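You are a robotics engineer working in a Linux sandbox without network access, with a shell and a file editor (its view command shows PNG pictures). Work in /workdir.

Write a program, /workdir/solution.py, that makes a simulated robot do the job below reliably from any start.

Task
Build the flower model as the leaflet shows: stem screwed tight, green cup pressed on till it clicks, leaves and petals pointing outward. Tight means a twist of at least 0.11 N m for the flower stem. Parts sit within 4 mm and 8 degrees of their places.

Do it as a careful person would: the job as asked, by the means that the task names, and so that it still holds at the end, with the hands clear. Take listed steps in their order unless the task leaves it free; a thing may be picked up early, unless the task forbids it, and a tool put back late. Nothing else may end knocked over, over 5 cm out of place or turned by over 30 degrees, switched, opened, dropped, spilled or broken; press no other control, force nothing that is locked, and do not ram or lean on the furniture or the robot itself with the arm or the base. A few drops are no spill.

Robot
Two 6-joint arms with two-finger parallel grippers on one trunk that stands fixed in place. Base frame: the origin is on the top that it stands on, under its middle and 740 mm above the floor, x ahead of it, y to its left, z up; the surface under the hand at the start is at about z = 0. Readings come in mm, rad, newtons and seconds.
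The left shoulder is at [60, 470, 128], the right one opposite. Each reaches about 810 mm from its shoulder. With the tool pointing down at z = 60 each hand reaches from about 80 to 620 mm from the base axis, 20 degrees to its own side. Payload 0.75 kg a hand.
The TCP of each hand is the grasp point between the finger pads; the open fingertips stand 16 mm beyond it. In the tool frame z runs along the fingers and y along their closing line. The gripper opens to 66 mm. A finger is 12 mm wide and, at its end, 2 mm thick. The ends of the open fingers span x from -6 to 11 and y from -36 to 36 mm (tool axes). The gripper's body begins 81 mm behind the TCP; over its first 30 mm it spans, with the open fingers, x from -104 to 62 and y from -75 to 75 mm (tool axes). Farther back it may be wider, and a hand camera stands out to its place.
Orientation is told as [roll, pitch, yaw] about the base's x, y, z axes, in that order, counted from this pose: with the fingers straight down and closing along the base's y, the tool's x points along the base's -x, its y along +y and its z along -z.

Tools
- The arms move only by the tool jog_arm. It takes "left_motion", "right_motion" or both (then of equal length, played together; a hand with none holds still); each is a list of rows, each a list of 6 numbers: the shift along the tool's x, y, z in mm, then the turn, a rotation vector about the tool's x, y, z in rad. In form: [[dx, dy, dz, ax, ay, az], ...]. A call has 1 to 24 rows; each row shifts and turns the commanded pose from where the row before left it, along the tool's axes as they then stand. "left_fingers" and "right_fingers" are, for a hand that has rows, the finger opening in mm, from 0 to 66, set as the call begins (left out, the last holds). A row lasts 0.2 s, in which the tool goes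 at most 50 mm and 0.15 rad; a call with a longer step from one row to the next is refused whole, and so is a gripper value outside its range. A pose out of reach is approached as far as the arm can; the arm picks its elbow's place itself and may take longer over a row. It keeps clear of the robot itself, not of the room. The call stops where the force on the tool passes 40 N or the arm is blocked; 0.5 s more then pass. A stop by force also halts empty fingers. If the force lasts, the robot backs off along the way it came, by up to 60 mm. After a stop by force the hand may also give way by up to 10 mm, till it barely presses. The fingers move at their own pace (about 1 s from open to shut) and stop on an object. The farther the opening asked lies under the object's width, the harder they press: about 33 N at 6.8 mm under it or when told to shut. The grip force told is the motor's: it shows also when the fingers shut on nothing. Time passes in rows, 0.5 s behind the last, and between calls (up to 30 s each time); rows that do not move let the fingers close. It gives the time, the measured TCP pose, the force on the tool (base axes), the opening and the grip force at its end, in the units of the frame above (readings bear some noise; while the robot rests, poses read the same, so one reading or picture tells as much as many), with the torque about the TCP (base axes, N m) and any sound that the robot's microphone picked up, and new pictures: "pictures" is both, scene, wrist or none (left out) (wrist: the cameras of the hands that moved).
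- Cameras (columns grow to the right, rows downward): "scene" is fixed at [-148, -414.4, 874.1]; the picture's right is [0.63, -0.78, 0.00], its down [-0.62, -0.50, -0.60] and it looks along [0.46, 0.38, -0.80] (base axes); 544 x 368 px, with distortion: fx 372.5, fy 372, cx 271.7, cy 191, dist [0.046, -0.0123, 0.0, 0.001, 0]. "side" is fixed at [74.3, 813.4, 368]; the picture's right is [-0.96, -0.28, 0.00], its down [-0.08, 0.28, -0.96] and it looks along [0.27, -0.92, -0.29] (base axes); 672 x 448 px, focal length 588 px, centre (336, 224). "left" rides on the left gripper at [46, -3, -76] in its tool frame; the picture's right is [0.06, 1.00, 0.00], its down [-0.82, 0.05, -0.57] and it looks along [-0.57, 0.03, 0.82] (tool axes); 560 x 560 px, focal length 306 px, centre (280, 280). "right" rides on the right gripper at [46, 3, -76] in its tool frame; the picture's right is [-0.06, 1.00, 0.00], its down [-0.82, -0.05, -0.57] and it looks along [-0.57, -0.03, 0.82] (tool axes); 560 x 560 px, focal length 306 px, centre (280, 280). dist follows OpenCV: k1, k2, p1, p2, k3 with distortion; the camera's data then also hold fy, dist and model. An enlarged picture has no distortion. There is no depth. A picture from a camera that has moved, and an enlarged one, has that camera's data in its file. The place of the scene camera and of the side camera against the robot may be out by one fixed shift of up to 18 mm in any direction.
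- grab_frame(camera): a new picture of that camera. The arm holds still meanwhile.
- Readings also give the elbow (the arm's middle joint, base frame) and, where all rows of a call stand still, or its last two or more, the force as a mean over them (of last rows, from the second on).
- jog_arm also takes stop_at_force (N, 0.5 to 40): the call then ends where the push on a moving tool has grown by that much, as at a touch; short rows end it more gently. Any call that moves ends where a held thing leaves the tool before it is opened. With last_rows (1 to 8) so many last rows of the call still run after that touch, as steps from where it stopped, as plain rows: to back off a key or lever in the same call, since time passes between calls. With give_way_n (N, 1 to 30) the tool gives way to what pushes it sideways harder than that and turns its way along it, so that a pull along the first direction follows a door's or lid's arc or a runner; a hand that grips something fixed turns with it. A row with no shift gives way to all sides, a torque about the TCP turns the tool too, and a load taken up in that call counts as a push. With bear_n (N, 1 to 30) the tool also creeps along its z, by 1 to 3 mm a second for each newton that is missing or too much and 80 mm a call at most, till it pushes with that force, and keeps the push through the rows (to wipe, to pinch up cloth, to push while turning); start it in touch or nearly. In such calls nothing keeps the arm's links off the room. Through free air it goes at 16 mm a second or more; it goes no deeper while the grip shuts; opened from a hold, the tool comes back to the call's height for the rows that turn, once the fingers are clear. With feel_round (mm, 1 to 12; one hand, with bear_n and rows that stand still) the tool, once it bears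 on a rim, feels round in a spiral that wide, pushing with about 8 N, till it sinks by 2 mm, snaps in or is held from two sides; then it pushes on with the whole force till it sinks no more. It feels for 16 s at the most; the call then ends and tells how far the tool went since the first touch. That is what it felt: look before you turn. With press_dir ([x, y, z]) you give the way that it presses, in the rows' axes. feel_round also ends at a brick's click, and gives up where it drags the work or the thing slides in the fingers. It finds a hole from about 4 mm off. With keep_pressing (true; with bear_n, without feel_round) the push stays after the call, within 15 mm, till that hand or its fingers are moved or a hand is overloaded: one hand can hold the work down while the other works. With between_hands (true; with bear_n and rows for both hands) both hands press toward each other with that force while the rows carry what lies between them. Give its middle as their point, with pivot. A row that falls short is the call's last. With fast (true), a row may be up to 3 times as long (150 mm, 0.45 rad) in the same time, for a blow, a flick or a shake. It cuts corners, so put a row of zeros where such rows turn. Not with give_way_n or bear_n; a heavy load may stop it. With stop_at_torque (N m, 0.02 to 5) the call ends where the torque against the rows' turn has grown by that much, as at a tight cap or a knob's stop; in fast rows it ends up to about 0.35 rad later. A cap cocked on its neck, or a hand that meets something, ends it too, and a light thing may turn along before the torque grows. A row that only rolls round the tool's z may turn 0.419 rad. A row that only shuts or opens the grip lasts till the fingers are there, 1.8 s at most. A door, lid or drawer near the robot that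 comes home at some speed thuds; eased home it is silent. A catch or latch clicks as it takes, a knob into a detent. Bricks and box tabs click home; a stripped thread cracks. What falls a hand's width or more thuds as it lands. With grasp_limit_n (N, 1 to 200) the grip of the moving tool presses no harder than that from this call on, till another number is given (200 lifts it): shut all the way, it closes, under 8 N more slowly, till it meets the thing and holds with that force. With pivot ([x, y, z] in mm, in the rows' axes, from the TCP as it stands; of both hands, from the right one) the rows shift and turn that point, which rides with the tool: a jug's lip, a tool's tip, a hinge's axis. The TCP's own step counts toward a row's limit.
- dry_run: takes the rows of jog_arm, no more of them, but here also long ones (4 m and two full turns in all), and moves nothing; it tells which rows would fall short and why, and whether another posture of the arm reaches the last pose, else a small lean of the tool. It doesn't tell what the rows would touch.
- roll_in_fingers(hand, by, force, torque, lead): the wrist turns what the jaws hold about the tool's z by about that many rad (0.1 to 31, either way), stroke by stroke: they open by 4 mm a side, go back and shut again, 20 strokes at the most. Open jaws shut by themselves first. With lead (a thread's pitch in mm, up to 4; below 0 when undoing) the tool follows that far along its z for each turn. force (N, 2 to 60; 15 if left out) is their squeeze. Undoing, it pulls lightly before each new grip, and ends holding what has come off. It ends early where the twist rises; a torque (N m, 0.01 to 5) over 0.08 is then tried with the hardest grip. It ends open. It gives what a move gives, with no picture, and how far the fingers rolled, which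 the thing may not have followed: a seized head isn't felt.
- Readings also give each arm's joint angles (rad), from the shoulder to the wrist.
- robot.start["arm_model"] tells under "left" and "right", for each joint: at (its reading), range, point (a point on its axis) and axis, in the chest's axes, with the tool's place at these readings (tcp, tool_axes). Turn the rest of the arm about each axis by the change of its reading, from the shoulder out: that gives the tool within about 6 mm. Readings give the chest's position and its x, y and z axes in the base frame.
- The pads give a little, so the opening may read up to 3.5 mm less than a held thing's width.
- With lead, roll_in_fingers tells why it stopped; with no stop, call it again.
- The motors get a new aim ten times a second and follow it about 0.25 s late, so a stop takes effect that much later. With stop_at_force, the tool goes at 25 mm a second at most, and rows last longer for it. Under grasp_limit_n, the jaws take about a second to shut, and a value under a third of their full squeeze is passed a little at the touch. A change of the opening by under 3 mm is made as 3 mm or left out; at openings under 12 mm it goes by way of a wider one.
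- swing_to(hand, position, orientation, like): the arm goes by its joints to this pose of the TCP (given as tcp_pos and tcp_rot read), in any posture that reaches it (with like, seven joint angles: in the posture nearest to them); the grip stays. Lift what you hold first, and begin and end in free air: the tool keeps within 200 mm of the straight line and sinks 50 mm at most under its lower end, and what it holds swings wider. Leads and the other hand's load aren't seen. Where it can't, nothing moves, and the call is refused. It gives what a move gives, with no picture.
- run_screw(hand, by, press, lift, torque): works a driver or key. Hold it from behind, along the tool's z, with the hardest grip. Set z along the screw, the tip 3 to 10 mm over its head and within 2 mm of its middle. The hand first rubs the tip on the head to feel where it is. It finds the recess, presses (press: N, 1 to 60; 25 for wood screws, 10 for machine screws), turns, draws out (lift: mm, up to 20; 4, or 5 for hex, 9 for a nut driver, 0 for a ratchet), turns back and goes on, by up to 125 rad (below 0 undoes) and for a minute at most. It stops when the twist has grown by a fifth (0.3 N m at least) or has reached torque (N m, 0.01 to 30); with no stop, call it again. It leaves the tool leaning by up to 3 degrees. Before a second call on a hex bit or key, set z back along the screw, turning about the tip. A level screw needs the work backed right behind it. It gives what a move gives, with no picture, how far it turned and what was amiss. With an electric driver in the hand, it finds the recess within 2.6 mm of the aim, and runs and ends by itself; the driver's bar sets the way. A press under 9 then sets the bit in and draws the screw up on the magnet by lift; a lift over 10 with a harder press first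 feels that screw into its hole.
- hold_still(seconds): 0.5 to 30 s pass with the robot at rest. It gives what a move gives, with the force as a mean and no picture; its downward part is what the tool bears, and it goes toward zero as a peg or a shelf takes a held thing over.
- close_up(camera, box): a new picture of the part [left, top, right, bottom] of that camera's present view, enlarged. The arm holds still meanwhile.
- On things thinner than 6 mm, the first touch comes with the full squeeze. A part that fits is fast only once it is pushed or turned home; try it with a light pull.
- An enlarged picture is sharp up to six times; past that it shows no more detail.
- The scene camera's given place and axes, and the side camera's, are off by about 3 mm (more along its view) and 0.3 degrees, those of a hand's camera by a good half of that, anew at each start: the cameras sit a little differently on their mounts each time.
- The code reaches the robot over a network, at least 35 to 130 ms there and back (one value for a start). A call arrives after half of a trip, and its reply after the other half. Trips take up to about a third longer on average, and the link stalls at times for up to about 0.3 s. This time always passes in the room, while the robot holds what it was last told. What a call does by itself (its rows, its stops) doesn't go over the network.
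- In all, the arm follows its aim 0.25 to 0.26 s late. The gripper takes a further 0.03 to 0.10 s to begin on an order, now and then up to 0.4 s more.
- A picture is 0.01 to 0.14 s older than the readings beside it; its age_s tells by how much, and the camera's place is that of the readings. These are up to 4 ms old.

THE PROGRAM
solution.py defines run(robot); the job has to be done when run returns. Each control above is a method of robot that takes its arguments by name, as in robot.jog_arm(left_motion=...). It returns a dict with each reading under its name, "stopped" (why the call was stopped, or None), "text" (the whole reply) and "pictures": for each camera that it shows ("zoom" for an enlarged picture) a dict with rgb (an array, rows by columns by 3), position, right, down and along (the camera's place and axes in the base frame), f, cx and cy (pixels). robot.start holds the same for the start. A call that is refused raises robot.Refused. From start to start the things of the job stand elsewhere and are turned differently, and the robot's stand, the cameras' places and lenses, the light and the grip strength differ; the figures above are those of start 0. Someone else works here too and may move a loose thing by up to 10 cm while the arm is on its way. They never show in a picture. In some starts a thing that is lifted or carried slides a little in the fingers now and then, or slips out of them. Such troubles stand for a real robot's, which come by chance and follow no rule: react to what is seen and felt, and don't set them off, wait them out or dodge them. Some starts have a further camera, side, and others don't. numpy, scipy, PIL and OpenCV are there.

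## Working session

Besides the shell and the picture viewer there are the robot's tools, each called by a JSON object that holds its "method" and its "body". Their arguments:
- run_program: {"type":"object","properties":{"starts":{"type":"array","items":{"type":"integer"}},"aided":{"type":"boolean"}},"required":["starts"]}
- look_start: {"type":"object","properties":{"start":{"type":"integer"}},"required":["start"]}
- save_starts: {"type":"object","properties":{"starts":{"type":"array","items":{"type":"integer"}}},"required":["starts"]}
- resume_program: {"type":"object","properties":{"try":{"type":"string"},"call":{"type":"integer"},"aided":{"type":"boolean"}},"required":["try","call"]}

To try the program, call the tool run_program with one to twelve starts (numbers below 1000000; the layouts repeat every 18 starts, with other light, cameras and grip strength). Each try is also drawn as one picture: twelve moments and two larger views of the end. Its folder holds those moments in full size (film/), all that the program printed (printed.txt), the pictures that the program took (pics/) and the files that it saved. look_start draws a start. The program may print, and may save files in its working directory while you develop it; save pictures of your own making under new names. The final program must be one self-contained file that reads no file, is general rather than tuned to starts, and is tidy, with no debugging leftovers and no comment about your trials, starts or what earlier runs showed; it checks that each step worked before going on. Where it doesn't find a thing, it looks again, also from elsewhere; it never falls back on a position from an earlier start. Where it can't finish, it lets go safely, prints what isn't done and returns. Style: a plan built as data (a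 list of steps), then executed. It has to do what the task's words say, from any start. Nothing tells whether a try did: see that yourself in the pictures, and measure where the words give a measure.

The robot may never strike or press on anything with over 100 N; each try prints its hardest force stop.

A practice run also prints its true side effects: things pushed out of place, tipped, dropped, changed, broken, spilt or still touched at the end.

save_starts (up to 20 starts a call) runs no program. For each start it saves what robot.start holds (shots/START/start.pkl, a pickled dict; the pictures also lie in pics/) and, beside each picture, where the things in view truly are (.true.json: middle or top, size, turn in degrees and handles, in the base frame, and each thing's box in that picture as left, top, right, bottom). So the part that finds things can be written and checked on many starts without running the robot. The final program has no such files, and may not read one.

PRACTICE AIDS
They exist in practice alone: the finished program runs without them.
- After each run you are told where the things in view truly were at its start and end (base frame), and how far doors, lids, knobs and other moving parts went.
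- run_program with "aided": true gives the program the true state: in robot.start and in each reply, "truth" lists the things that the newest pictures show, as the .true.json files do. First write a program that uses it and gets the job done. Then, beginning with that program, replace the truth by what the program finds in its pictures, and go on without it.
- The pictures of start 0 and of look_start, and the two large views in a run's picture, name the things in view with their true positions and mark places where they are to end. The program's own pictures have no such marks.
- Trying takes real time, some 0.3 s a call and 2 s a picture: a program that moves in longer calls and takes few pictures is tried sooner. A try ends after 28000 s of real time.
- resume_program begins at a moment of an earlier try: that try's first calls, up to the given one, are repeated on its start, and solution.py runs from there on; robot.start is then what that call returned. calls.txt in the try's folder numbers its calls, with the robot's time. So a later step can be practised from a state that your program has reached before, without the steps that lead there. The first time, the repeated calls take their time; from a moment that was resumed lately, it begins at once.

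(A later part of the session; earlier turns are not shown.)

```bash
cd /workdir; cut -c1-220 runs/091_start157/trace.txt | sed -n 215,399p
```

```text
388    bear 3 [-0.1 -0.3  0. ] [ 0.4  0.6 -1.2] [6.4, -12.8, 3.5] None
389    bear 4 [-0.3 -0.5  0. ] [ 0.5  0.6 -4.7] [2.7, -2.6, 4.4] None
390    bear 5 [-0.5 -0.8  0. ] [ 0.4  0.7 -7. ] [6.3, -10.1, 3.7] None
391    bear 6 [-0.6 -1.   0. ] [ 0.4  0.7 -9.6] [6.6, -9.5, 2.7] None
392    bear 3 [0. 0. 0.] [ 0.3  0.1 -0.4] [6.6, -12.2, 4.9] None
392    height True slid -0.2 -0.4
396  fit spot petal 0.91 255 [309.   38.3 173.4] tilt 3.1 d [0.6 0.4 0.4] [0.1 3.2 0.1]
396 SEATED petal [0.6 0.4 0.4 0.1 3.2 0.1]
396 STATE put in petal 1
399  fit spot petal 0.97 225 [301.6 459.9  13.4] tilt 16.9 d [ 1.9 -0.3  0.9] [-0.1  0.1 -0.4]
402  fit spot petal 0.97 221 [300.5 460.1  12.4] tilt 16.6 d [ 0.9 -0.9 -0.8] [-0.1 -0.3 -0.1]
407 TAKE petal left cost 0.4 lean 17 off [-0.1 -0.4 -0.7  0.1 -0.  -0. ] gap 12.5
409  fit in_fingers held 0.81 86 [300.6 459.9  17.6] tilt 16.4 d [-0.   0.1 -0. ] [ 0.7 -0.2  1.2]
409 EXAMINED 0 0.81 86 [-0.   0.1 -0.   0.7 -0.2  1.2] True
409 view 0.53 [0. 0. 0.]
412  fit spot cup 0.99 221 [268.5  69.5 173.2] tilt 0.2 d [-0.1 -0.5  0.4] [ 0.  -0.1  0.2]
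414  fit in_fingers held 0.88 86 [251.   22.2 200. ] tilt 0.4 d [-0.1 -0.1  0.1] [ 0.1 -0.  -1. ]
414 EXAMINED 0 0.88 86 [-0.1 -0.1  0.1  0.1 -0.  -1. ] True
418 over 1.2 [-0.3  1.2 18. ]
419    lower [ 0.4 -0.4 10.5] [5.9, -15.0, 4.9] 12.3
420    bear 1 [0. 0. 0.] [-1.7  1.2 -5.4] [-1.8, 4.9, -1.0] None
421    bear 3 [0. 0. 0.] [-0.  -0.3 -4.9] [5.6, -13.1, 3.8] None
422    bear 3 [0. 0. 0.] [-0.3 -0.3 -0.4] [4.1, -11.4, 8.4] None
422    height True slid -0.1 -0.2
426  fit spot petal 0.91 267 [250.5  21.4 174.5] tilt 3.9 d [ 0.3 -0.2  1.3] [0.  4.2 0. ]
426 SEATED petal [ 0.3 -0.2  1.3  0.   4.1  0. ]
426 STATE put in petal 2
429  fit spot petal 0.94 266 [377.6 291.3  24.4] tilt 3.1 d [ 1.3 -1.2  0.9] [ 0.2  0.3 -0.4]
432  fit spot petal 0.94 259 [377.5 291.   22.4] tilt 2.5 d [ 0.4 -0.1 -1.9] [ 0.  -0.7  0.1]
437 TAKE petal left cost 0.5 lean 2 off [-0.2 -1.4  1.   0.3  0.   0.1] gap 12.5
439  fit in_fingers held 0.78 95 [379.3 290.5  43.1] tilt 3.1 d [-0.4 -0.1 -0.1] [0.4 0.9 0.5]
439  fit in_fingers held 0.81 96 [379.3 290.5  43.6] tilt 3.7 d [-0.4 -0.2  0.4] [0.8 1.3 0.5]
439  fit in_fingers held 0.82 96 [379.4 290.3  41.7] tilt 2.4 d [-0.1 -0.1  4.5] [ 0.8 -0.2  0.8]
439  fit in_fingers held 0.83 96 [379.4 290.3  41.7] tilt 2.4 d [ 4.8 -0.1  1.5] [ 0.7 -0.2  0.8]
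439  fit in_fingers held 0.85 91 [379.3 290.3  41.6] tilt 2.4 d [-1.1 -0.1  4.6] [ 0.8 11.8  0.8]
439 EXAMINED 0 0.78 95 [-0.4 -0.1 -0.1  0.4  0.8  0.5] True
439 view 0.55 [0. 0. 0.]
442  fit spot cup 0.99 221 [267.6  69.8 173.1] tilt 0.2 d [-0.5  0.7  0.1] [ 0.1 -0.3 -0. ]
444  fit in_fingers held 0.66 96 [311.   98.6 199.6] tilt 0.3 d [-0.  -0.  -0.1] [-0.1 -0.1 -0.9]
444  fit in_fingers held 0.72 88 [311.   98.6 198.9] tilt 0.9 d [-0.  -0.1 -0.8] [-0.1 -0.7 -0.9]
444  fit in_fingers held 0.84 80 [311.7  99.4 197.5] tilt 1.8 d [0.9 0.2 3.8] [-0.3 -1.5 -0.9]
444 EXAMINED 0 0.84 80 [ 0.9  0.2 -2.2 -0.3 -1.5 -0.9] True
448 over 1.2 [ 0.5  0.3 18.1]
449    lower [-1.3 -0.5 12.8] [6.6, -8.9, 4.1] 12.3
450    bear 1 [0. 0. 0.] [-0.3 -0.5 -0.7] [-0.4, -1.2, 5.7] None
451    bear 2 [0.1 0.2 0. ] [-0.2 -0.5 -0.9] [-2.6, 2.3, 2.8] None
452    bear 3 [0.2 0.4 0. ] [ 1.2 -0.2 -2.3] [-2.6, 2.7, 5.8] None
453    bear 3 [0. 0. 0.] [ 0.1  0.4 -0.8] [3.8, -4.7, 13.0] None
454    bear 3 [-0.  -0.2  0. ] [ 0.5 -0.1 -1. ] [-5.6, 9.5, 1.9] None
455    bear 3 [-0.2 -0.1  0. ] [ 0.6  0.1 -1.2] [2.4, -1.5, 11.1] None
456    bear 4 [-0.5 -0.1  0. ] [ 0.6  0.1 -1.3] [3.0, -2.7, 12.1] None
457    bear 5 [-0.7 -0.2  0. ] [ 0.6  0.1 -1.3] [5.0, -4.7, 15.5] None
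458    bear 6 [-0.9 -0.2  0. ] [ 0.6  0.1 -1.3] [2.9, -3.9, 14.5] None
459    bear 7 [-1.2 -0.2  0. ] [ 0.8 -0.  -1.1] [5.5, -5.6, 16.6] None
460    bear 3 [0. 0. 0.] [-0.1  0.1  0.2] [-3.6, 5.6, 3.7] None
460    height True slid 2.4 9.5
462 view 0.55 [0. 0. 0.]
464  fit spot cup 0.98 230 [269.9  70.9 173.4] tilt 4.5 d [ 2.6 -0.3  0.3] [-0.1  4.7 -0.8]
466  fit in_fingers held 0.85 81 [312.4  99.2 194.1] tilt 4.4 d [-0.3  0.   0.3] [-0.1  0.2 -0.3]
466 EXAMINED 0 0.85 81 [-0.3  0.   0.3 -0.1  0.2 -0.3] True
470 over 1.2 [-0.1 -0.2 17.2]
471    lower [ 0.1 -0.2 11.8] [0.1, 0.7, 1.7] 12.3
472    bear 1 [0. 0. 0.] [ 0.2 -0.2 -0.7] [6.2, -7.4, 3.5] None
473    bear 2 [-0.1  0.1  0. ] [-0.2 -0.4 -1.8] [8.0, -9.4, 2.9] None
474    bear 3 [0. 0. 0.] [-0.1  0.6 -3.2] [7.3, -9.8, 2.3] None
475    bear 3 [ 0.  -0.3  0. ] [-0.1 -0.3 -4.9] [1.2, -2.1, -1.2] None
476    bear 3 [ 0.1 -0.1  0. ] [-0.3 -0.3 -4.8] [4.1, -5.7, 2.5] None
477    bear 4 [ 0.2 -0.   0. ] [ 0.1  0.1 -4.8] [1.4, -2.2, 1.5] None
478    bear 5 [ 0.2 -0.1  0. ] [ 0.1 -0.1 -5.6] [4.1, -5.7, 3.1] None
479    bear 6 [0.1 0.  0. ] [ 0.1 -0.2 -5.6] [2.9, -4.3, 3.1] None
480    bear 7 [0.1 0.1 0. ] [-0.4  0.4 -6.5] [3.5, -4.3, 2.4] None
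481    bear 3 [0. 0. 0.] [-0.1 -0.  -0.2] [3.5, -5.1, 2.0] None
481    height True slid 2.1 3.3
485  fit spot petal 0.86 265 [313.1  98.9 170.1] tilt 7.7 d [0.5 0.  0.9] [0.3 3.3 0.1]
485 SEATED petal [0.5 0.  0.9 0.3 3.3 0.1]
485 STATE put in petal 3
488  fit spot petal 0.95 245 [287.6 289.7  22.8] tilt 3.0 d [ 2.7 -1.2  0.4] [ 0.2  0.1 -0.4]
491  fit spot petal 0.93 238 [287.5 289.5  22.4] tilt 2.4 d [ 0.2 -0.1 -0.5] [-0.  -0.6 -0.1]
496 TAKE petal left cost 0.6 lean 2 off [-0.9 -0.1  0.6 -0.2 -0.1  0.1] gap 13.3
498  fit in_fingers held 0.74 90 [287.8 289.8  41.5] tilt 1.0 d [-0.2  0.   0. ] [ 0.3 -1.5 -0.5]
498  fit in_fingers held 0.78 99 [287.7 290.3  42.1] tilt 2.5 d [-0.7 -1.   0.7] [-4.  -1.2 -0.8]
498 EXAMINED 0 0.74 90 [-0.2  0.   0.   0.3 -1.5 -0.5] True
498 view 0.54 [0. 0. 0.]
501  fit spot cup 0.99 222 [270.1  70.3 174. ] tilt 4.0 d [-0.2 -0.7  0.8] [ 0.1 -0.5  0.1]
503  fit in_fingers held 0.79 98 [219.5  74.2 200.5] tilt 4.2 d [ 0.  -0.3  0.1] [ 0.2  0.1 -0.5]
503  fit in_fingers held 0.80 99 [219.6  74.3 200.5] tilt 4.2 d [-0.  -0.3  0.1] [ 0.3  0.1 -0.5]
503  fit in_fingers held 0.80 99 [219.5  74.2 200.5] tilt 4.2 d [-0.  -0.3  0.1] [ 0.3  0.1 -0.6]
503  fit in_fingers held 0.81 99 [219.6  74.3 200.5] tilt 4.2 d [-1.9 -0.3  0.6] [ 0.1 12.1 -0.6]
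503 EXAMINED 0 0.79 98 [ 0.  -0.3  0.1  0.2  0.1 -0.5] True
507 over 1.2 [-0.7 -0.  17.7]
508    lower [-0.2 -0.3 11.7] [4.4, -9.9, 3.0] 13.2
509    bear 1 [0. 0. 0.] [-0.6  0.4 -2.1] [3.6, -9.7, 3.0] None
510    bear 3 [0. 0. 0.] [-0.1  1.  -3.1] [3.1, -7.5, 2.1] None
511    bear 3 [ 0.  -0.4  0. ] [-0.1  1.  -4.4] [3.4, -5.5, 2.0] None
512    bear 3 [ 0.  -0.8  0. ] [ 0.4  0.1 -6.7] [3.6, -8.0, 3.0] None
513    bear 4 [-0.1 -0.8  0. ] [-0.6 -0.2 -9.7] [4.7, -9.2, 3.7] None
514    bear 3 [0. 0. 0.] [-0.3  0.3 -0.5] [0.0, -1.3, 3.9] None
514    height True slid -0.1 -0.6
518  fit spot petal 0.94 251 [217.7  73.7 176. ] tilt 3.0 d [ 1.2 -0.5 -0.6] [-0.5  5.5 -0.4]
518 SEATED petal [ 1.2 -0.5 -0.6 -0.5  5.5 -0.4]
518 STATE put in petal 4
522  fit spot petal 0.98 210 [526.9 374.1  12.2] tilt 25.7 d [ 2.3 -0.1 -3.4] [4.4 1.6 2. ]
525  fit spot petal 0.99 211 [526.8 374.2  11.8] tilt 25.4 d [ 0.3 -0.1 -0.4] [-0.  -0.3 -0. ]
530 TAKE petal left cost 1.0 lean 25 off [ 0.7 -0.5  0.3  0.2  0.3  0.2] gap 12.3
532  fit in_fingers held 0.98 195 [526.9 375.1  16.3] tilt 26.0 d [ 0.4 -0.  -0.1] [ 0.1  0.5 -0.1]
532 EXAMINED 0 0.98 195 [ 0.4 -0.  -0.1  0.1  0.5 -0.1] True
532 view 0.93 [0. 0. 0.]
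535  fit spot cup 0.97 105 [268.1  71.3 173.4] tilt 2.3 d [-0.9  1.6 -0.4] [-0.5 -1.8 -0.3]
537  fit in_fingers held 0.98 195 [255.5 119.7 197.6] tilt 2.4 d [-0.   0.   0.1] [ 0.   0.1 -0. ]
537 EXAMINED 0 0.98 195 [-0.   0.   0.1  0.   0.1 -0. ] True
541 over 1.2 [-0.1 -0.  17. ]
542    lower [ 0.3  0.8 12.2] [0.9, -1.7, 4.3] 12.2
543    bear 1 [0. 0. 0.] [-1.1 -0.  -1.7] [-1.6, 1.4, 1.9] None
544    bear 2 [0.4 0.  0. ] [ 0.6  0.3 -3.4] [0.3, -0.6, 3.6] None
545    bear 3 [0. 0. 0.] [ 0.5  0.  -1.3] [5.7, -9.1, 3.2] None
546    bear 3 [-0.2 -0.   0. ] [ 0.2  0.1 -2.7] [6.6, -10.9, 3.1] None
547    bear 3 [-0.3 -0.   0. ] [ 0.4  0.  -3.4] [4.0, -8.6, 2.1] None
548    bear 4 [-0.4 -0.1  0. ] [-0.  -0.  -4.6] [4.7, -8.2, 3.2] None
549    bear 5 [-0.4 -0.   0. ] [-0.3 -0.  -4.9] [4.7, -7.3, 3.4] None
550    bear 6 [-0.3 -0.   0. ] [-0.4  0.3 -6.4] [3.6, -7.6, 3.4] None
551    bear 7 [-0.2 -0.1  0. ] [ -0.7   0.1 -10.9] [-0.9, 1.2, 5.0] None
552    bear 3 [0. 0. 0.] [-0.   0.3 -0.5] [5.0, -8.8, 4.1] None
552    height True slid 0.1 -2.5
556  fit spot petal 0.99 245 [254.4 121.8 171.5] tilt 7.5 d [ 1.5  0.3 -0.9] [0.  5.9 0.4]
556 SEATED petal [ 1.5  0.3 -0.9  0.   5.9  0.4]
556 STATE put in petal 5
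560  fit spot pistil 1.00 156 [194.7 -63.3  21.7] tilt 0.4 d [-2.9 -0.9  0.8] [ 0.1  0.1 -0.1]
563  fit spot pistil 0.99 154 [195.  -62.9  21.1] tilt 0.3 d [ 0.3  0.4 -0.6] [-0.   0.2  0.2]
568 TAKE pistil right cost 1.9 lean 30 off [ 0.1  0.4 21.3] gap 24.0
570  fit in_fingers pistil 0.81 143 [195.4 -63.2  40.3] tilt 0.6 d [ 0.  -0.  -0.4] [ 0.1 -0.3 -0. ]
570  fit in_fingers pistil 0.83 143 [195.6 -63.2  40.1] tilt 0.7 d [ 0.2  0.  -0.5] [ 0.1 -0.4 -0.3]
570  fit in_fingers pistil 0.91 144 [197.9 -62.3  40. ] tilt 2.9 d [ 2.5  0.8 -0.6] [ 0.9 -2.6 -0.3]
570  fit in_fingers pistil 0.91 144 [198.1 -62.2  40. ] tilt 3.0 d [-0.2  0.1  4.6] [ 0.9 -2.7 -0.4]
570  fit in_fingers pistil 0.94 146 [198.5 -61.9  40.1] tilt 3.5 d [-2.5 -0.3 -0.5] [ 1.2 -3.2 -0.1]
570 EXAMINED 0 0.94 146 [ 3.1  1.2 -0.6  1.2 -3.1 -0.1] False
570 view 1.08 [0. 0. 0.]
577  fit spot cup 0.00 0 [268.1  71.2 173.6] tilt 2.4 d [0. 0. 0.] [0. 0. 0.]
577 view 1.41 [55.  3. -2.]
580  fit spot cup 0.00 0 [268.1  71.2 173.6] tilt 2.4 d [0. 0. 0.] [0. 0. 0.]
586  fit spot cup 0.88 168 [268.4  72.6 172.5] tilt 3.5 d [ 0.7  1.5 -1. ] [-2.  0. -0.]
586 SETBACK the cup is not where it was
586 STATE setback
586 view 1.07 [0. 0. 0.]
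591  fit spot cup 0.00 0 [268.6  72.3 173.3] tilt 3.6 d [0. 0. 0.] [0. 0. 0.]
591 view 1.47 [  3. -45.  30.]
594  fit spot cup 0.00 0 [268.6  72.3 173.3] tilt 3.6 d [0. 0. 0.] [0. 0. 0.]
600  fit spot cup 0.87 176 [268.7  71.6 174.6] tilt 3.9 d [0.5 0.4 1.4] [-0.3  0.1 -0. ]
600 SETBACK the cup is not where it was
600 STATE setback
606  fit in_fingers pistil 0.83 143 [-382.7 -148.5  729. ] tilt 127.4 d [ 0.  -0.  -0.4] [-0.  -0.4 -0. ]
606 EXAMINED 0 0.83 143 [ 0.  -0.  -0.4 -0.  -0.4 -0. ] True
609 LAY pistil [453. -67.  39.] 22.6
610 SETBACK the right arm was stopped: stopped in row 24 (right hand): the arm was blocked (upper arm on something outside); the commanded pose is now the measured one
610 STATE setback
636  fit spot stamen 0.82 199 [ 244.5 -161.    24.6] tilt 0.9 d [-5.9 -8.1  3. ] [-1.  -0.5  0.8]
639  fit in_fingers pistil 1.00 144 [ 276.6 -218.   245.8] tilt 46.4 d [-0.  -0.1 -0.2] [-0.2  0.1 -0.1]
639 EXAMINED 0 1.0 144 [-0.  -0.1 -0.2 -0.2  0.1 -0. ] True
640 LAY pistil [ 348. -103.   40.] 22.6
641 SETBACK the right arm was stopped: stopped in row 5 (right hand): the arm was blocked (upper arm on something outside); the commanded pose is now the measured one
641 STATE setback
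666  fit in_fingers pistil 0.99 143 [ 424.9 -189.1  228.7] tilt 46.4 d [ 0.  -0.  -0.1] [-0.  -0.1 -0.1]
666 EXAMINED 0 0.99 143 [ 0.  -0.  -0.1 -0.  -0.1 -0.1] True
667 LAY pistil [445.  31.  39.] 22.7
678  fit spot pistil 0.05 157 [464.4 -23.2  37.2] tilt 54.8 d [ 1.7 -4.1  0.7] [-3.2 -0.1 -0.1]
678  fit spot pistil 0.06 135 [479.9 -24.4  36.8] tilt 55.4 d [ 0.2 -1.1 -0.9] [-0.6  1.2  3.2]
678  fit spot pistil 0.07 157 [469.1 -17.3  35.7] tilt 57.6 d [ 4.5 -1.   3.1] [-4.4  2.5  2.1]
678  fit spot pistil 0.09 131 [451.7 -30.7  33.1] tilt 49.9 d [6.9 2.3 2.9] [ 3.8 -3.4  1.7]
678  fit spot pistil 0.35 143 [463.6 -44.3  33.6] tilt 49.0 d [3.7 8.1 1.6] [ 6.9 -3.6 -0.4]
681  fit spot pistil 0.93 282 [451.8 -37.1  22.8] tilt 94.5 d [ 0.2 -0.1 -1.5] [-0.1  2.8  0.7]
685  fit spot pistil 0.95 226 [452.5 -37.   22.1] tilt 85.9 d [ 0.7  0.4 -0.6] [ 1.2 -8.6 -0.6]
685 SETBACK the pistil cannot be taken as planned
685 STATE setback
688  fit spot pistil 0.83 203 [450.3 -37.3  23.8] tilt 91.0 d [-1.6 -1.3  1.9] [-0.8  5.1  2.8]
688 SETBACK the pistil cannot be taken as planned
688 STATE setback
712  fit spot pistil 0.91 265 [450.9 -38.5  21.9] tilt 95.0 d [1.9 1.2 0.5] [-0.   4.  -1.6]
718  fit spot pistil 0.00 0 [450.9 -38.5  21.9] tilt 95.0 d [0. 0. 0.] [0. 0. 0.]
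721  fit spot pistil 0.99 129 [451.6 -38.5  20.4] tilt 94.8 d [-1.   0.1  1.3] [0.1 0.1 4.9]
721 SETBACK the pistil is not where it was
721 STATE setback
725  fit spot pistil 0.92 272 [452.7 -36.7  21.7] tilt 95.0 d [-1.1 -0.5 -2.2] [-0.3  0.2  1.4]
731  fit spot pistil 0.93 278 [453.8 -35.7  20.2] tilt 91.1 d [ 1.6  0.  -1.3] [ 0.2 -3.9 -1.1]
741 SETBACK the fingers do not get round the pistil
741 STATE setback
744 STATE take the hands clear
```

```bash
cd /workdir; cat src/k_build.py src/l_plan.py
```

```text
# ----------------------------------------------------------------------------
# Building.
# ----------------------------------------------------------------------------
FEELING = (1.2, 1.2, 2.4, 3.6)  # the rings on which a hole is felt for
SNUG, TIGHT = 0.11, 0.2  # N m as read, of which about 0.05 is the wrist's friction


class Builder(Handler):
    def look_round(self):
        if not self.table.one(BASE):
            self.get_bearings()
        self.survey()

    def doubt(self, arm, T, host, point):
        """How uncertain a point of the host would be after a look from T."""
        lens = arm.robot.start["pictures"][arm.side]
        held = self.table.held(arm)
        picture = Picture(lens, T @ arm.mount)
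        screens = [(finger_shape(arm.gap), T), *self.table.shapes(host, held)]
        screens += [(held.kind.shape, T @ held.local)] if held else []
        line = outline(picture, host.kind.bare, host.pose, joined([picture.triangles(*s) for s in screens]), 80)
        if line is None or len(line.uv) < 25:
            return math.inf
        J = edge_rows(picture, host.pose, line.points, line.normals)[1]
        H = belief(host.pose, (6, 6, 2), np.array([1, 1, 5]) * DEG) + J.T @ J * 0.1
        A = np.c_[np.eye(3), np.cross(np.eye(3), point).T]
        return math.sqrt(np.trace(A @ np.linalg.solve(H, A.T)))

    def sight_host(self, arm, host):
        self.bearings.loosen(host, (2, 2, 0.3), (2, 2, 2) if host.kind is CUP else (0.15, 0.15, 1.5))
        return self.sight(arm, host)

    def view_host(self, arm, host, point, tool):
        """Look at the host from near this pose, past the fingers and what they hold."""
        room, views = Room(self.table, arm), []
        ahead, aside = unit(np.cross(tool[:3, 1], -Z)), tool[:3, 1]
        offsets = [x * ahead + y * aside + z * Z for x in (0, -45, -90, -140, 50) for z in (0, 30, 70, 120)
                   for y in (0, 55, -55, 100, -100, 150, -150, 200, -200)]
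        for offset in sorted(offsets, key=norm):
            q, cost = arm.solve(shift(offset) @ tool), norm(offset) / 120
            if len(views) >= 2 and cost > min(view[0] for view in views):
                break
            if arm.room(q) > 0.03 and room.whole(q, arm.gap) > (14 if offset.any() else 3):
                cost += self.doubt(arm, shift(offset) @ tool, host, point)
                views += [(cost, offset)] if cost < math.inf else []
        for cost, offset in sorted(views, key=lambda view: view[0])[:2]:
            tr("view", round(cost, 2), offset.round())
            self.go(arm, shift(offset) @ tool)
            if self.sight_host(arm, host):
                return
        self.find_again(host)
        raise Setback(f"the {host.kind.name} is not where it was")

    def seat_pose(self, kind, number):
        return self.table.one(host_of(kind)).pose @ seats(kind)[number]

    def seats_left(self, kind):
        """The numbers of the free seat that is farthest from the parts and of all nearer seats, in that order."""
        shoulder, taken = self.arms[kind is not PETAL].shoulder, [thing.seat for thing in self.table.seated(kind)]
        order = sorted(range(kind.count), key=lambda k: -norm(self.seat_pose(kind, k)[:3, 3] - shoulder))
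        return list(dropwhile(lambda k: k in taken, order))

    def seating(self, arm, kind, seat, grip):
        """The tool's pose over the seat, and the part's turn on it."""
        _, option = Room(self.table, arm).stance(seatings(kind, seat, grip), 0.04)
        if option is None:
            raise Setback(f"the {kind.name} sits wrongly in the fingers")
        return shift(option[2]) @ option[1], option[4]

    def fit_parts(self, kind, count):
        while len(self.table.seated(kind)) < count:
            self.fit_part(kind)

    def fit_part(self, kind):
        """Take a part, unless a hand has one already, and seat it. Only a stamen may go to a nearer seat first."""
        table, numbers = self.table, self.seats_left(kind)[:None if kind is STAMEN else 1]
        seat, taken = self.seat_pose(kind, numbers[0]), [thing.seat for thing in table.seated(kind)]
        for arm in filter(table.held, self.arms):
            thing = table.held(arm)
            for number in numbers if thing.kind is kind and len(thing.tries) < 2 else ():
                if number not in taken and Room(table, arm).stance(
                        seatings(kind, self.seat_pose(kind, number), self.grip_of(arm)), 0.04)[1]:
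                    return self.seat_part(arm, number)
            self.lay_down(arm, lay_bys(table, thing, seat))
        self.clear_seat(kind, seat)
        plan, number = self.pass_on(kind, numbers) or (self.make_ready(kind, seat), numbers[0])
        if kind is CUP:  # once it is in the hand, the cup hides the base
            self.view_host(plan.arm, table.one(BASE), Z * CUP_TOP, self.seating(plan.arm, kind, seat, plan.grip)[0])
        self.take(plan)
        self.seat_part(plan.arm, number, seen=kind is CUP)

    def pass_on(self, kind, numbers):
        """A part that can hardly be taken straight to the first of these seats is stood in one of the others, for
        the other arm to take on. Gives the next move as a plan and a seat's number, or None."""
        def easy(things, number):
            plan = choose_direct(self.table, things, kind, self.seat_pose(kind, number))
            return (plan, number) if plan and plan.cost < EASY else None

        loose, (first, *others) = self.table.loose(kind), numbers
        if not others or easy(loose, first):
            return None
        standing = {thing.seat: thing for thing in self.table.seated(kind) if thing.seat in others}
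        moves = chain((easy([thing], first) for thing in standing.values()),
                      (easy([Thing(kind, self.seat_pose(kind, k))], first) and easy(loose, k)
                       for k in others if k not in standing))
        return next(filter(None, moves), None)

    def seat_part(self, arm, number, seen=False):
        """Put the held part into this seat. seen: its host has just been looked at."""
        thing = self.table.held(arm)
        kind = thing.kind
        host, seat = self.table.one(host_of(kind)), seats(kind)[number]
        over = lambda: self.seating(arm, kind, host.pose @ seat, self.grip_of(arm))
        thing.tries.append(over()[0])
        for radius in FEELING:
            if not seen:
                self.view_host(arm, host, seat[:3, 3], over()[0])
            self.examine_at(arm, over()[0])
            (tool, spin), seen = over(), False
            self.go(arm, tool)
            if self.insert(arm, host, seat @ spin, radius):
                return self.release(arm, host, number, seat @ spin)
        raise Setback(f"the {kind.name} does not find its hole")

    def insert(self, arm, host, seat, radius):
        """Bring the held part's tip to its hole, feel round for it under a light push, and push the part home.
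        Tells whether it went in; if not, it is lifted off again."""
        thing = self.table.held(arm)
        kind, depth, tip = thing.kind, thing.kind.depth, Z * thing.kind.shape.points[:, 2].min()
        tool = lambda xy, z: host.pose @ seat @ shift(*xy, z) @ inv(thing.local)
        place = lambda: put(inv(host.pose @ seat) @ thing.pose, tip) - tip
        middle, down = np.zeros(2), {STEM: 5, CUP: 6}.get(kind, 1.5)

        def push(point, steps, goal):
            """Push toward each (place, force) in turn till the part is down to this height. Tells whether it is."""
            pushes = arm.bear(point, [(tool(xy, place()[2]), force) for xy, force in steps])
            return place()[2] < goal or any(place()[2] < goal for _ in pushes)

        for z in (9, 6, 3):
            self.steer(arm, tool(middle, depth + z), 3)
        tr("over", radius, place().round(1))
        if place()[2] > depth + 0.7 and not arm.move(tool(middle, depth - 2), 2, free=False):
            raise Setback(f"the {kind.name} met something: {arm.reply['stopped']}")
        tr("   lower", place().round(1), arm.reply[arm.side + "_ft_force"], arm.gap)
        ring = [radius * np.array([math.cos(a), math.sin(a)]) for a in np.arange(0, 6.2, 0.9 / radius)]
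        steps = [(middle, force) for force in (1, 2, 3, 3, *(6, 9, 12, 14) * (kind is CUP))] + [(xy, 3) for xy in ring]
        entered = push(put(thing.local, tip), steps, depth - (4.5 if kind is CUP else 3.5))
        if entered:
            push(PADS, [(place()[:2], force) for force in (3, 3, 3, 4, 5, 6, 7)], down)
            push(PADS, [(place()[:2], 3)], -math.inf)  # it may sit higher in the fingers than was seen
        slid = put(inv(thing.local), PADS)[2] - thing.gripped  # it has to be in its hole even if this was seen wrongly
        home = entered and place()[2] < min(down + 4, down + 8 - slid)
        tr("   height", entered, "slid %.1f" % slid, round(place()[2], 1))
        arm.move(arm.pose, free=False)
        if not home:
            self.steer(arm, shift(0, 0, depth + 12 - place()[2]) @ arm.pose, 4)
        return home

    def release(self, arm, host, number, seat):
        """Let go of a part that is in its seat, and see that it stays there."""
        thing, room = self.table.held(arm), Room(self.table, arm)
        opening = next((gap for gap in (thing.width + 18, thing.width + 13) if min(
            room.hand(shift(0, 0, z) @ arm.pose, gap) for z in (8, 20, 35)) > 5), thing.width + 8)
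        self.let_go(arm, opening, Z * 35)
        thing.host, thing.local, thing.seat, thing.tries = host, seat, number, []
        self.check_seat(arm, thing)

    def sits(self, thing, T, give):
        """Whether a part that is seen at T is in its seat, or at least on its way in."""
        kind = thing.kind
        miss = gap_between(nearest_turn(kind, thing.host.pose @ seats(kind)[thing.seat], T), T)
        tr("SEATED", kind.name, (miss * [1, 1, 1, 57, 57, 57]).round(1))
        miss = miss / give
        return (norm(miss[:2]) < (5 if kind is CUP else 3.5) and norm(miss[3:5]) < 7.5 * DEG
                and miss[2] < (10 if kind in (STEM, CUP) and not thing.fast else 3)
                and (not kind.period or abs(miss[5]) < 5 * DEG))

    def check_seat(self, arm, thing, give=1.0):
        """Look at a seated part, if need be from other sides. One that is seen to be out counts as loose again.
        give widens the bounds, for a look from afar."""
        seen, gone = None, False
        places = [arm.pose, arm.pose, shift(0, 0, 30) @ arm.pose,
                  *(gaze(arm, thing.middle, 250, *look) for look in ((0, 35), *CLOSE_LOOKS[:3]))]
        for k, T in enumerate(places):
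            if k > 1 and not self.try_going(arm, T) or k and not self.sight_host(arm, thing.host):
                continue
            picture = arm.look(put(thing.pose, thing.kind.shape.points), 10)
            found = self.spot(arm, thing, 3, picture)
            if found and self.sits(thing, found.pose, give):
                thing.pose = thing.pose if thing.kind is STEM else found.pose
                return
            seen, gone = found or seen, gone or self.in_sight(picture, thing)
        if seen or gone:
            thing.attach(None)
            thing.seat, thing.fast = None, False
            if seen:
                thing.pose = seen.pose
            else:
                self.lose(thing, thing.middle)
            raise Setback(f"the {thing.kind.name} is not in its seat")

    def screw(self):
        """Turn the stem stroke by stroke in a light grip, which slips once it is down; then tighten it twice."""
        self.fit_parts(STEM, 1)
        base, stem = self.table.one(BASE), self.table.one(STEM)
        arm = min(self.arms, key=lambda each: norm(each.shoulder - base.middle))
        at = lambda roll, z=85: tool_pose(base.pose[:3, 3] + z * Z, heading(base.middle - arm.shoulder) - roll)
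        beside = lambda: at(0, 105) @ shift(55, 0, 0)
        if arm.room(arm.solve(at(0))) < -0.12:
            raise Setback("the base is too far away")

        def twist_to(roll, readings=1):
            """Turn, pressing down so that the base does not turn along. Gives the twist."""
            q = arm.solve(at(roll, (arm.pose[2, 3] - base.pose[2, 3] - 1).clip(70, 85)))
            if not arm.follow([q] * 3, push=arm.bend(-Z * 7, np.zeros(3))):
                raise Setback(f"the turn was stopped: {arm.reply['stopped']}")
            tr("   twist", round(roll, 2), arm.reply[arm.side + "_moment"][2], arm.reply[arm.side + "_grasp_force"], arm.reply[arm.side + "_ft_force"][2], round(arm.pose[2, 3] - base.pose[2, 3], 1))
            return arm.twist(readings)

        def tighten(roll):
            """Turn on by small steps in the full grip. Tells whether the twist grew to tight."""
            arm.jog([[0] * 6] * 2, 0, grasp_limit_n=200)
            most = 0.0
            for step in range(1, 17):
                most = max(most, twist_to(roll + 0.022 * step, 3))
                tr("   most", round(most, 3))
                if most >= TIGHT or step >= 3 and most < SNUG:
                    break
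            return most >= TIGHT

        self.go(arm, beside(), 34)
        self.view_host(arm, base, 85 * Z, beside())
        self.go(arm, beside())
        self.steer(arm, at(0), 10)
        tight = 0
        try:
            for _ in range(14):
                arm.follow([arm.solve(at(-2.2))])
                arm.settle(at(-2.2), 0.7)
                arm.fingers(0, grasp_limit_n=15)
                rolls = (roll for roll in np.linspace(-2.2, 2.0, 6)[1:] if twist_to(roll) > SNUG)
                roll = -2.2 if tight else next(rolls, None)
                tight = tight + 1 if roll is not None and tighten(roll) else 0
                if tight == 2:
                    break
                arm.move(arm.pose, free=False)
                arm.fingers(34)
        finally:
            arm.move(arm.pose, free=False)
            arm.fingers(34)
            arm.follow([arm.solve(at(0))])
            self.steer(arm, beside(), 12)
        self.bearings.loosen(base, (1, 1, 0.1), (0.1, 0.1, 10))
        self.view_host(arm, base, 85 * Z, beside())
        found = self.spot(arm, stem, 3)
        tr("SCREWED", tight, found and show(inv(base.pose) @ found.pose))
        if tight < 2 or found and (inv(base.pose) @ found.pose)[2, 3] > 3:
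            raise Setback("the stem is not tight")
        stem.fast = True

    def press(self):
        """Press the cup home with the fingertips on its boss, steering them so that it does not cock."""
        self.fit_parts(CUP, 1)
        base, cup = self.table.one(BASE), self.table.one(CUP)

        def stance(arm):
            top, outward = put(cup.pose, Z * BOSS), heading(cup.middle - arm.shoulder)
            return Room(self.table, arm, cup).stance(
                ((lean / 15) ** 2, tool_pose(top, outward, lean * DEG) @ shift(-EDGE), Z * 30, 13)
                for lean in range(4, 45, 3))

        arm = min(self.arms, key=lambda each: stance(each)[0])
        for _ in range(2):
            if stance(arm)[1] is None:
                raise Setback("the cup is out of reach")
            tool = stance(arm)[1][1]
            self.go(arm, shift(0, 0, 30) @ tool, 13)
            if not self.sight(arm, cup, 4):
                self.check_seat(arm, cup)
        for z in (20, 8, 4):
            self.steer(arm, shift(0, 0, z) @ tool, 4)
        arm.move(shift(0, 0, -2) @ tool, 2, free=False)
        over_stem = shift((put(cup.pose, Z * (2 - CUP_FOOT)) - put(tool, EDGE)) * [1, 1, 0]) @ tool
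        clicked = lambda: any(each.clicked for each in self.arms)
        for _ in arm.bear(EDGE, [(over_stem, force) for force in range(3, 46, 3)]):
            if clicked():
                break
        arm.move(arm.pose, free=False)
        self.steer(arm, shift(0, 0, 30) @ tool, 8)
        if not clicked():
            cup.tries.append(tool)
            home = self.sight(arm, cup, 5) and (inv(base.pose) @ cup.pose)[2, 3] < CUP_TOP + 2.5
            if len(cup.tries) < 3 or not home:
                raise Setback("the cup has not clicked")
        cup.pose, cup.fast = nearest_turn(CUP, base.pose @ seats(CUP)[0], cup.pose), True
        self.sight(arm, cup, 5)
        self.bearings.unmark(base)
        self.bearings.mark(cup, (1.5, 1.5, 1), (1, 1, 1))

    def recover(self, setbacks):
        """Take stock after a setback."""
        stopped = any(arm.reply.get("stopped") for arm in self.arms)
        for arm in self.arms:
            thing = self.table.held(arm)
            if thing and not self.holds(arm):
                arm.fingers(34)
                self.lose(thing, thing.middle)
                stopped = False
        if stopped or setbacks % 3 == 0:
            self.look_again()

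    def overlook(self, host):
        """Look at the base or the cup from afar. Gives the arm that has seen it, or None."""
        arm = min(self.arms, key=lambda each: norm(each.shoulder - host.middle))
        looks = [(350, 0, 45), (350, 0, 30)] if host.kind is BASE else [(280, *look) for look in CLOSE_LOOKS]
        return next((arm for look in looks
                     if self.try_going(arm, gaze(arm, host.pose[:3, 3], *look)) and self.sight_host(arm, host)), None)

    def level(self):
        """The cup has some play on the stem. While it leans, press its high side down."""
        base, cup, foot = self.table.one(BASE), self.table.one(CUP), shift(0, 0, -CUP_FOOT)
        for _ in range(4):
            if not self.overlook(cup):
                self.find_again(cup)
                continue
            up = (inv(cup.pose) @ base.pose)[:3, 2]
            tr("LEAN", round(angle_between(up, Z) / DEG, 1), (up[:2] / DEG).round(1))
            if angle_between(up, Z) < 2 * DEG:
                return
            spot = max(RIM_SPOTS, key=lambda point: unit(point[:2]) @ up[:2])
            self.nudge(put(cup.pose, spot), put(cup.pose @ foot @ pose(swing(Z, up)) @ inv(foot), spot))
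        raise Setback("the cup is not level")

    def nudge(self, start, goal):
        """Push a point that gives easily down to the goal, with the shut fingers."""
        def stance(arm):
            return Room(self.table, arm).stance(
                ((lean / 35) ** 2, tool_pose(start + 10 * Z, yaw * DEG, lean * DEG) @ shift(-EDGE), Z * 30, 0)
                for lean in range(4, 50, 8) for yaw in range(0, 360, 20))

        arm = min(self.arms, key=lambda each: stance(each)[0])
        if stance(arm)[1] is None:
            raise Setback("there is no room for the fingers")
        tool = shift(0, 0, -10) @ stance(arm)[1][1]
        self.go(arm, shift(0, 0, 40) @ tool, 0)
        for way, step in ((20 * Z, 8), (8 * Z, 4), (4 * Z, 3), (goal - start + 0.5 * Z, 1.5), (40 * Z, 8)):
            self.steer(arm, shift(way) @ tool, step)
            tr("NUDGE", arm.side, (start - goal).round(1), (put(arm.pose, EDGE) - goal).round(1))

    def inspect(self):
        """Look at every part once more. What has come out is put back."""
        for kinds in ((LEAF,), (PETAL, PISTIL, STAMEN)):
            for kind in kinds:
                self.fit_parts(kind, kind.count)
            arm = self.overlook(self.table.one(host_of(kinds[0])))
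            for thing in self.table.seated(*kinds) if arm else ():
                self.check_seat(arm, thing, 2)

    def withdraw(self):
        """Lay down what the hands hold, and take them clear."""
        for arm in self.arms:
            thing = self.table.held(arm)
            if thing and self.holds(arm):
                places = [(0, T) for T, _ in zip(free_places(self.table, thing.kind), range(200))]
                self.lay_down(arm, places + on_end(thing, places))
            self.go(arm, view_pose(arm, HOME), 66)


# ----------------------------------------------------------------------------
# The plan, in the leaflet's order.
# ----------------------------------------------------------------------------
Step = namedtuple("Step", "name action arguments", defaults=[()])
PLAN = [
    Step("find the base and the parts", Builder.look_round),
    Step("stand the stem on the base", Builder.fit_parts, (STEM, 1)),
    Step("screw the stem tight", Builder.screw),
    *(Step(f"put in leaf {k}", Builder.fit_parts, (LEAF, k)) for k in (1, 2)),
    Step("set the cup on the stem", Builder.fit_parts, (CUP, 1)),
    Step("press the cup till it clicks", Builder.press),
    *(Step(f"put in petal {k}", Builder.fit_parts, (PETAL, k)) for k in range(1, 6)),
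    Step("put in the pistil", Builder.fit_parts, (PISTIL, 1)),
    *(Step(f"put in stamen {k}", Builder.fit_parts, (STAMEN, k)) for k in range(1, 6)),
    Step("set the cup level", Builder.level),
    Step("check the flower", Builder.inspect),
]
ATTEMPTS = 8


def carry_out(builder, step):
    """Tells whether the step could be done."""
    for setbacks in range(ATTEMPTS):
        try:
            if setbacks:
                builder.recover(setbacks)
            step.action(builder, *step.arguments)
            dump(builder, step.name)
            return True
        except (Setback, builder.arms[0].robot.Refused) as trouble:
            print(f"{step.name}: {trouble}")
            tr("SETBACK", trouble)
            dump(builder, "setback")
    return False


def run(robot):
    builder = Builder(robot)
    undone = list(PLAN)
    while undone and carry_out(builder, undone[0]):
        undone.pop(0)
    if not carry_out(builder, Step("take the hands clear", Builder.withdraw)):
        undone.append(Step("take the hands clear", None))
    print("Not done: " + "; ".join(step.name for step in undone) if undone else "The flower is built.")
```

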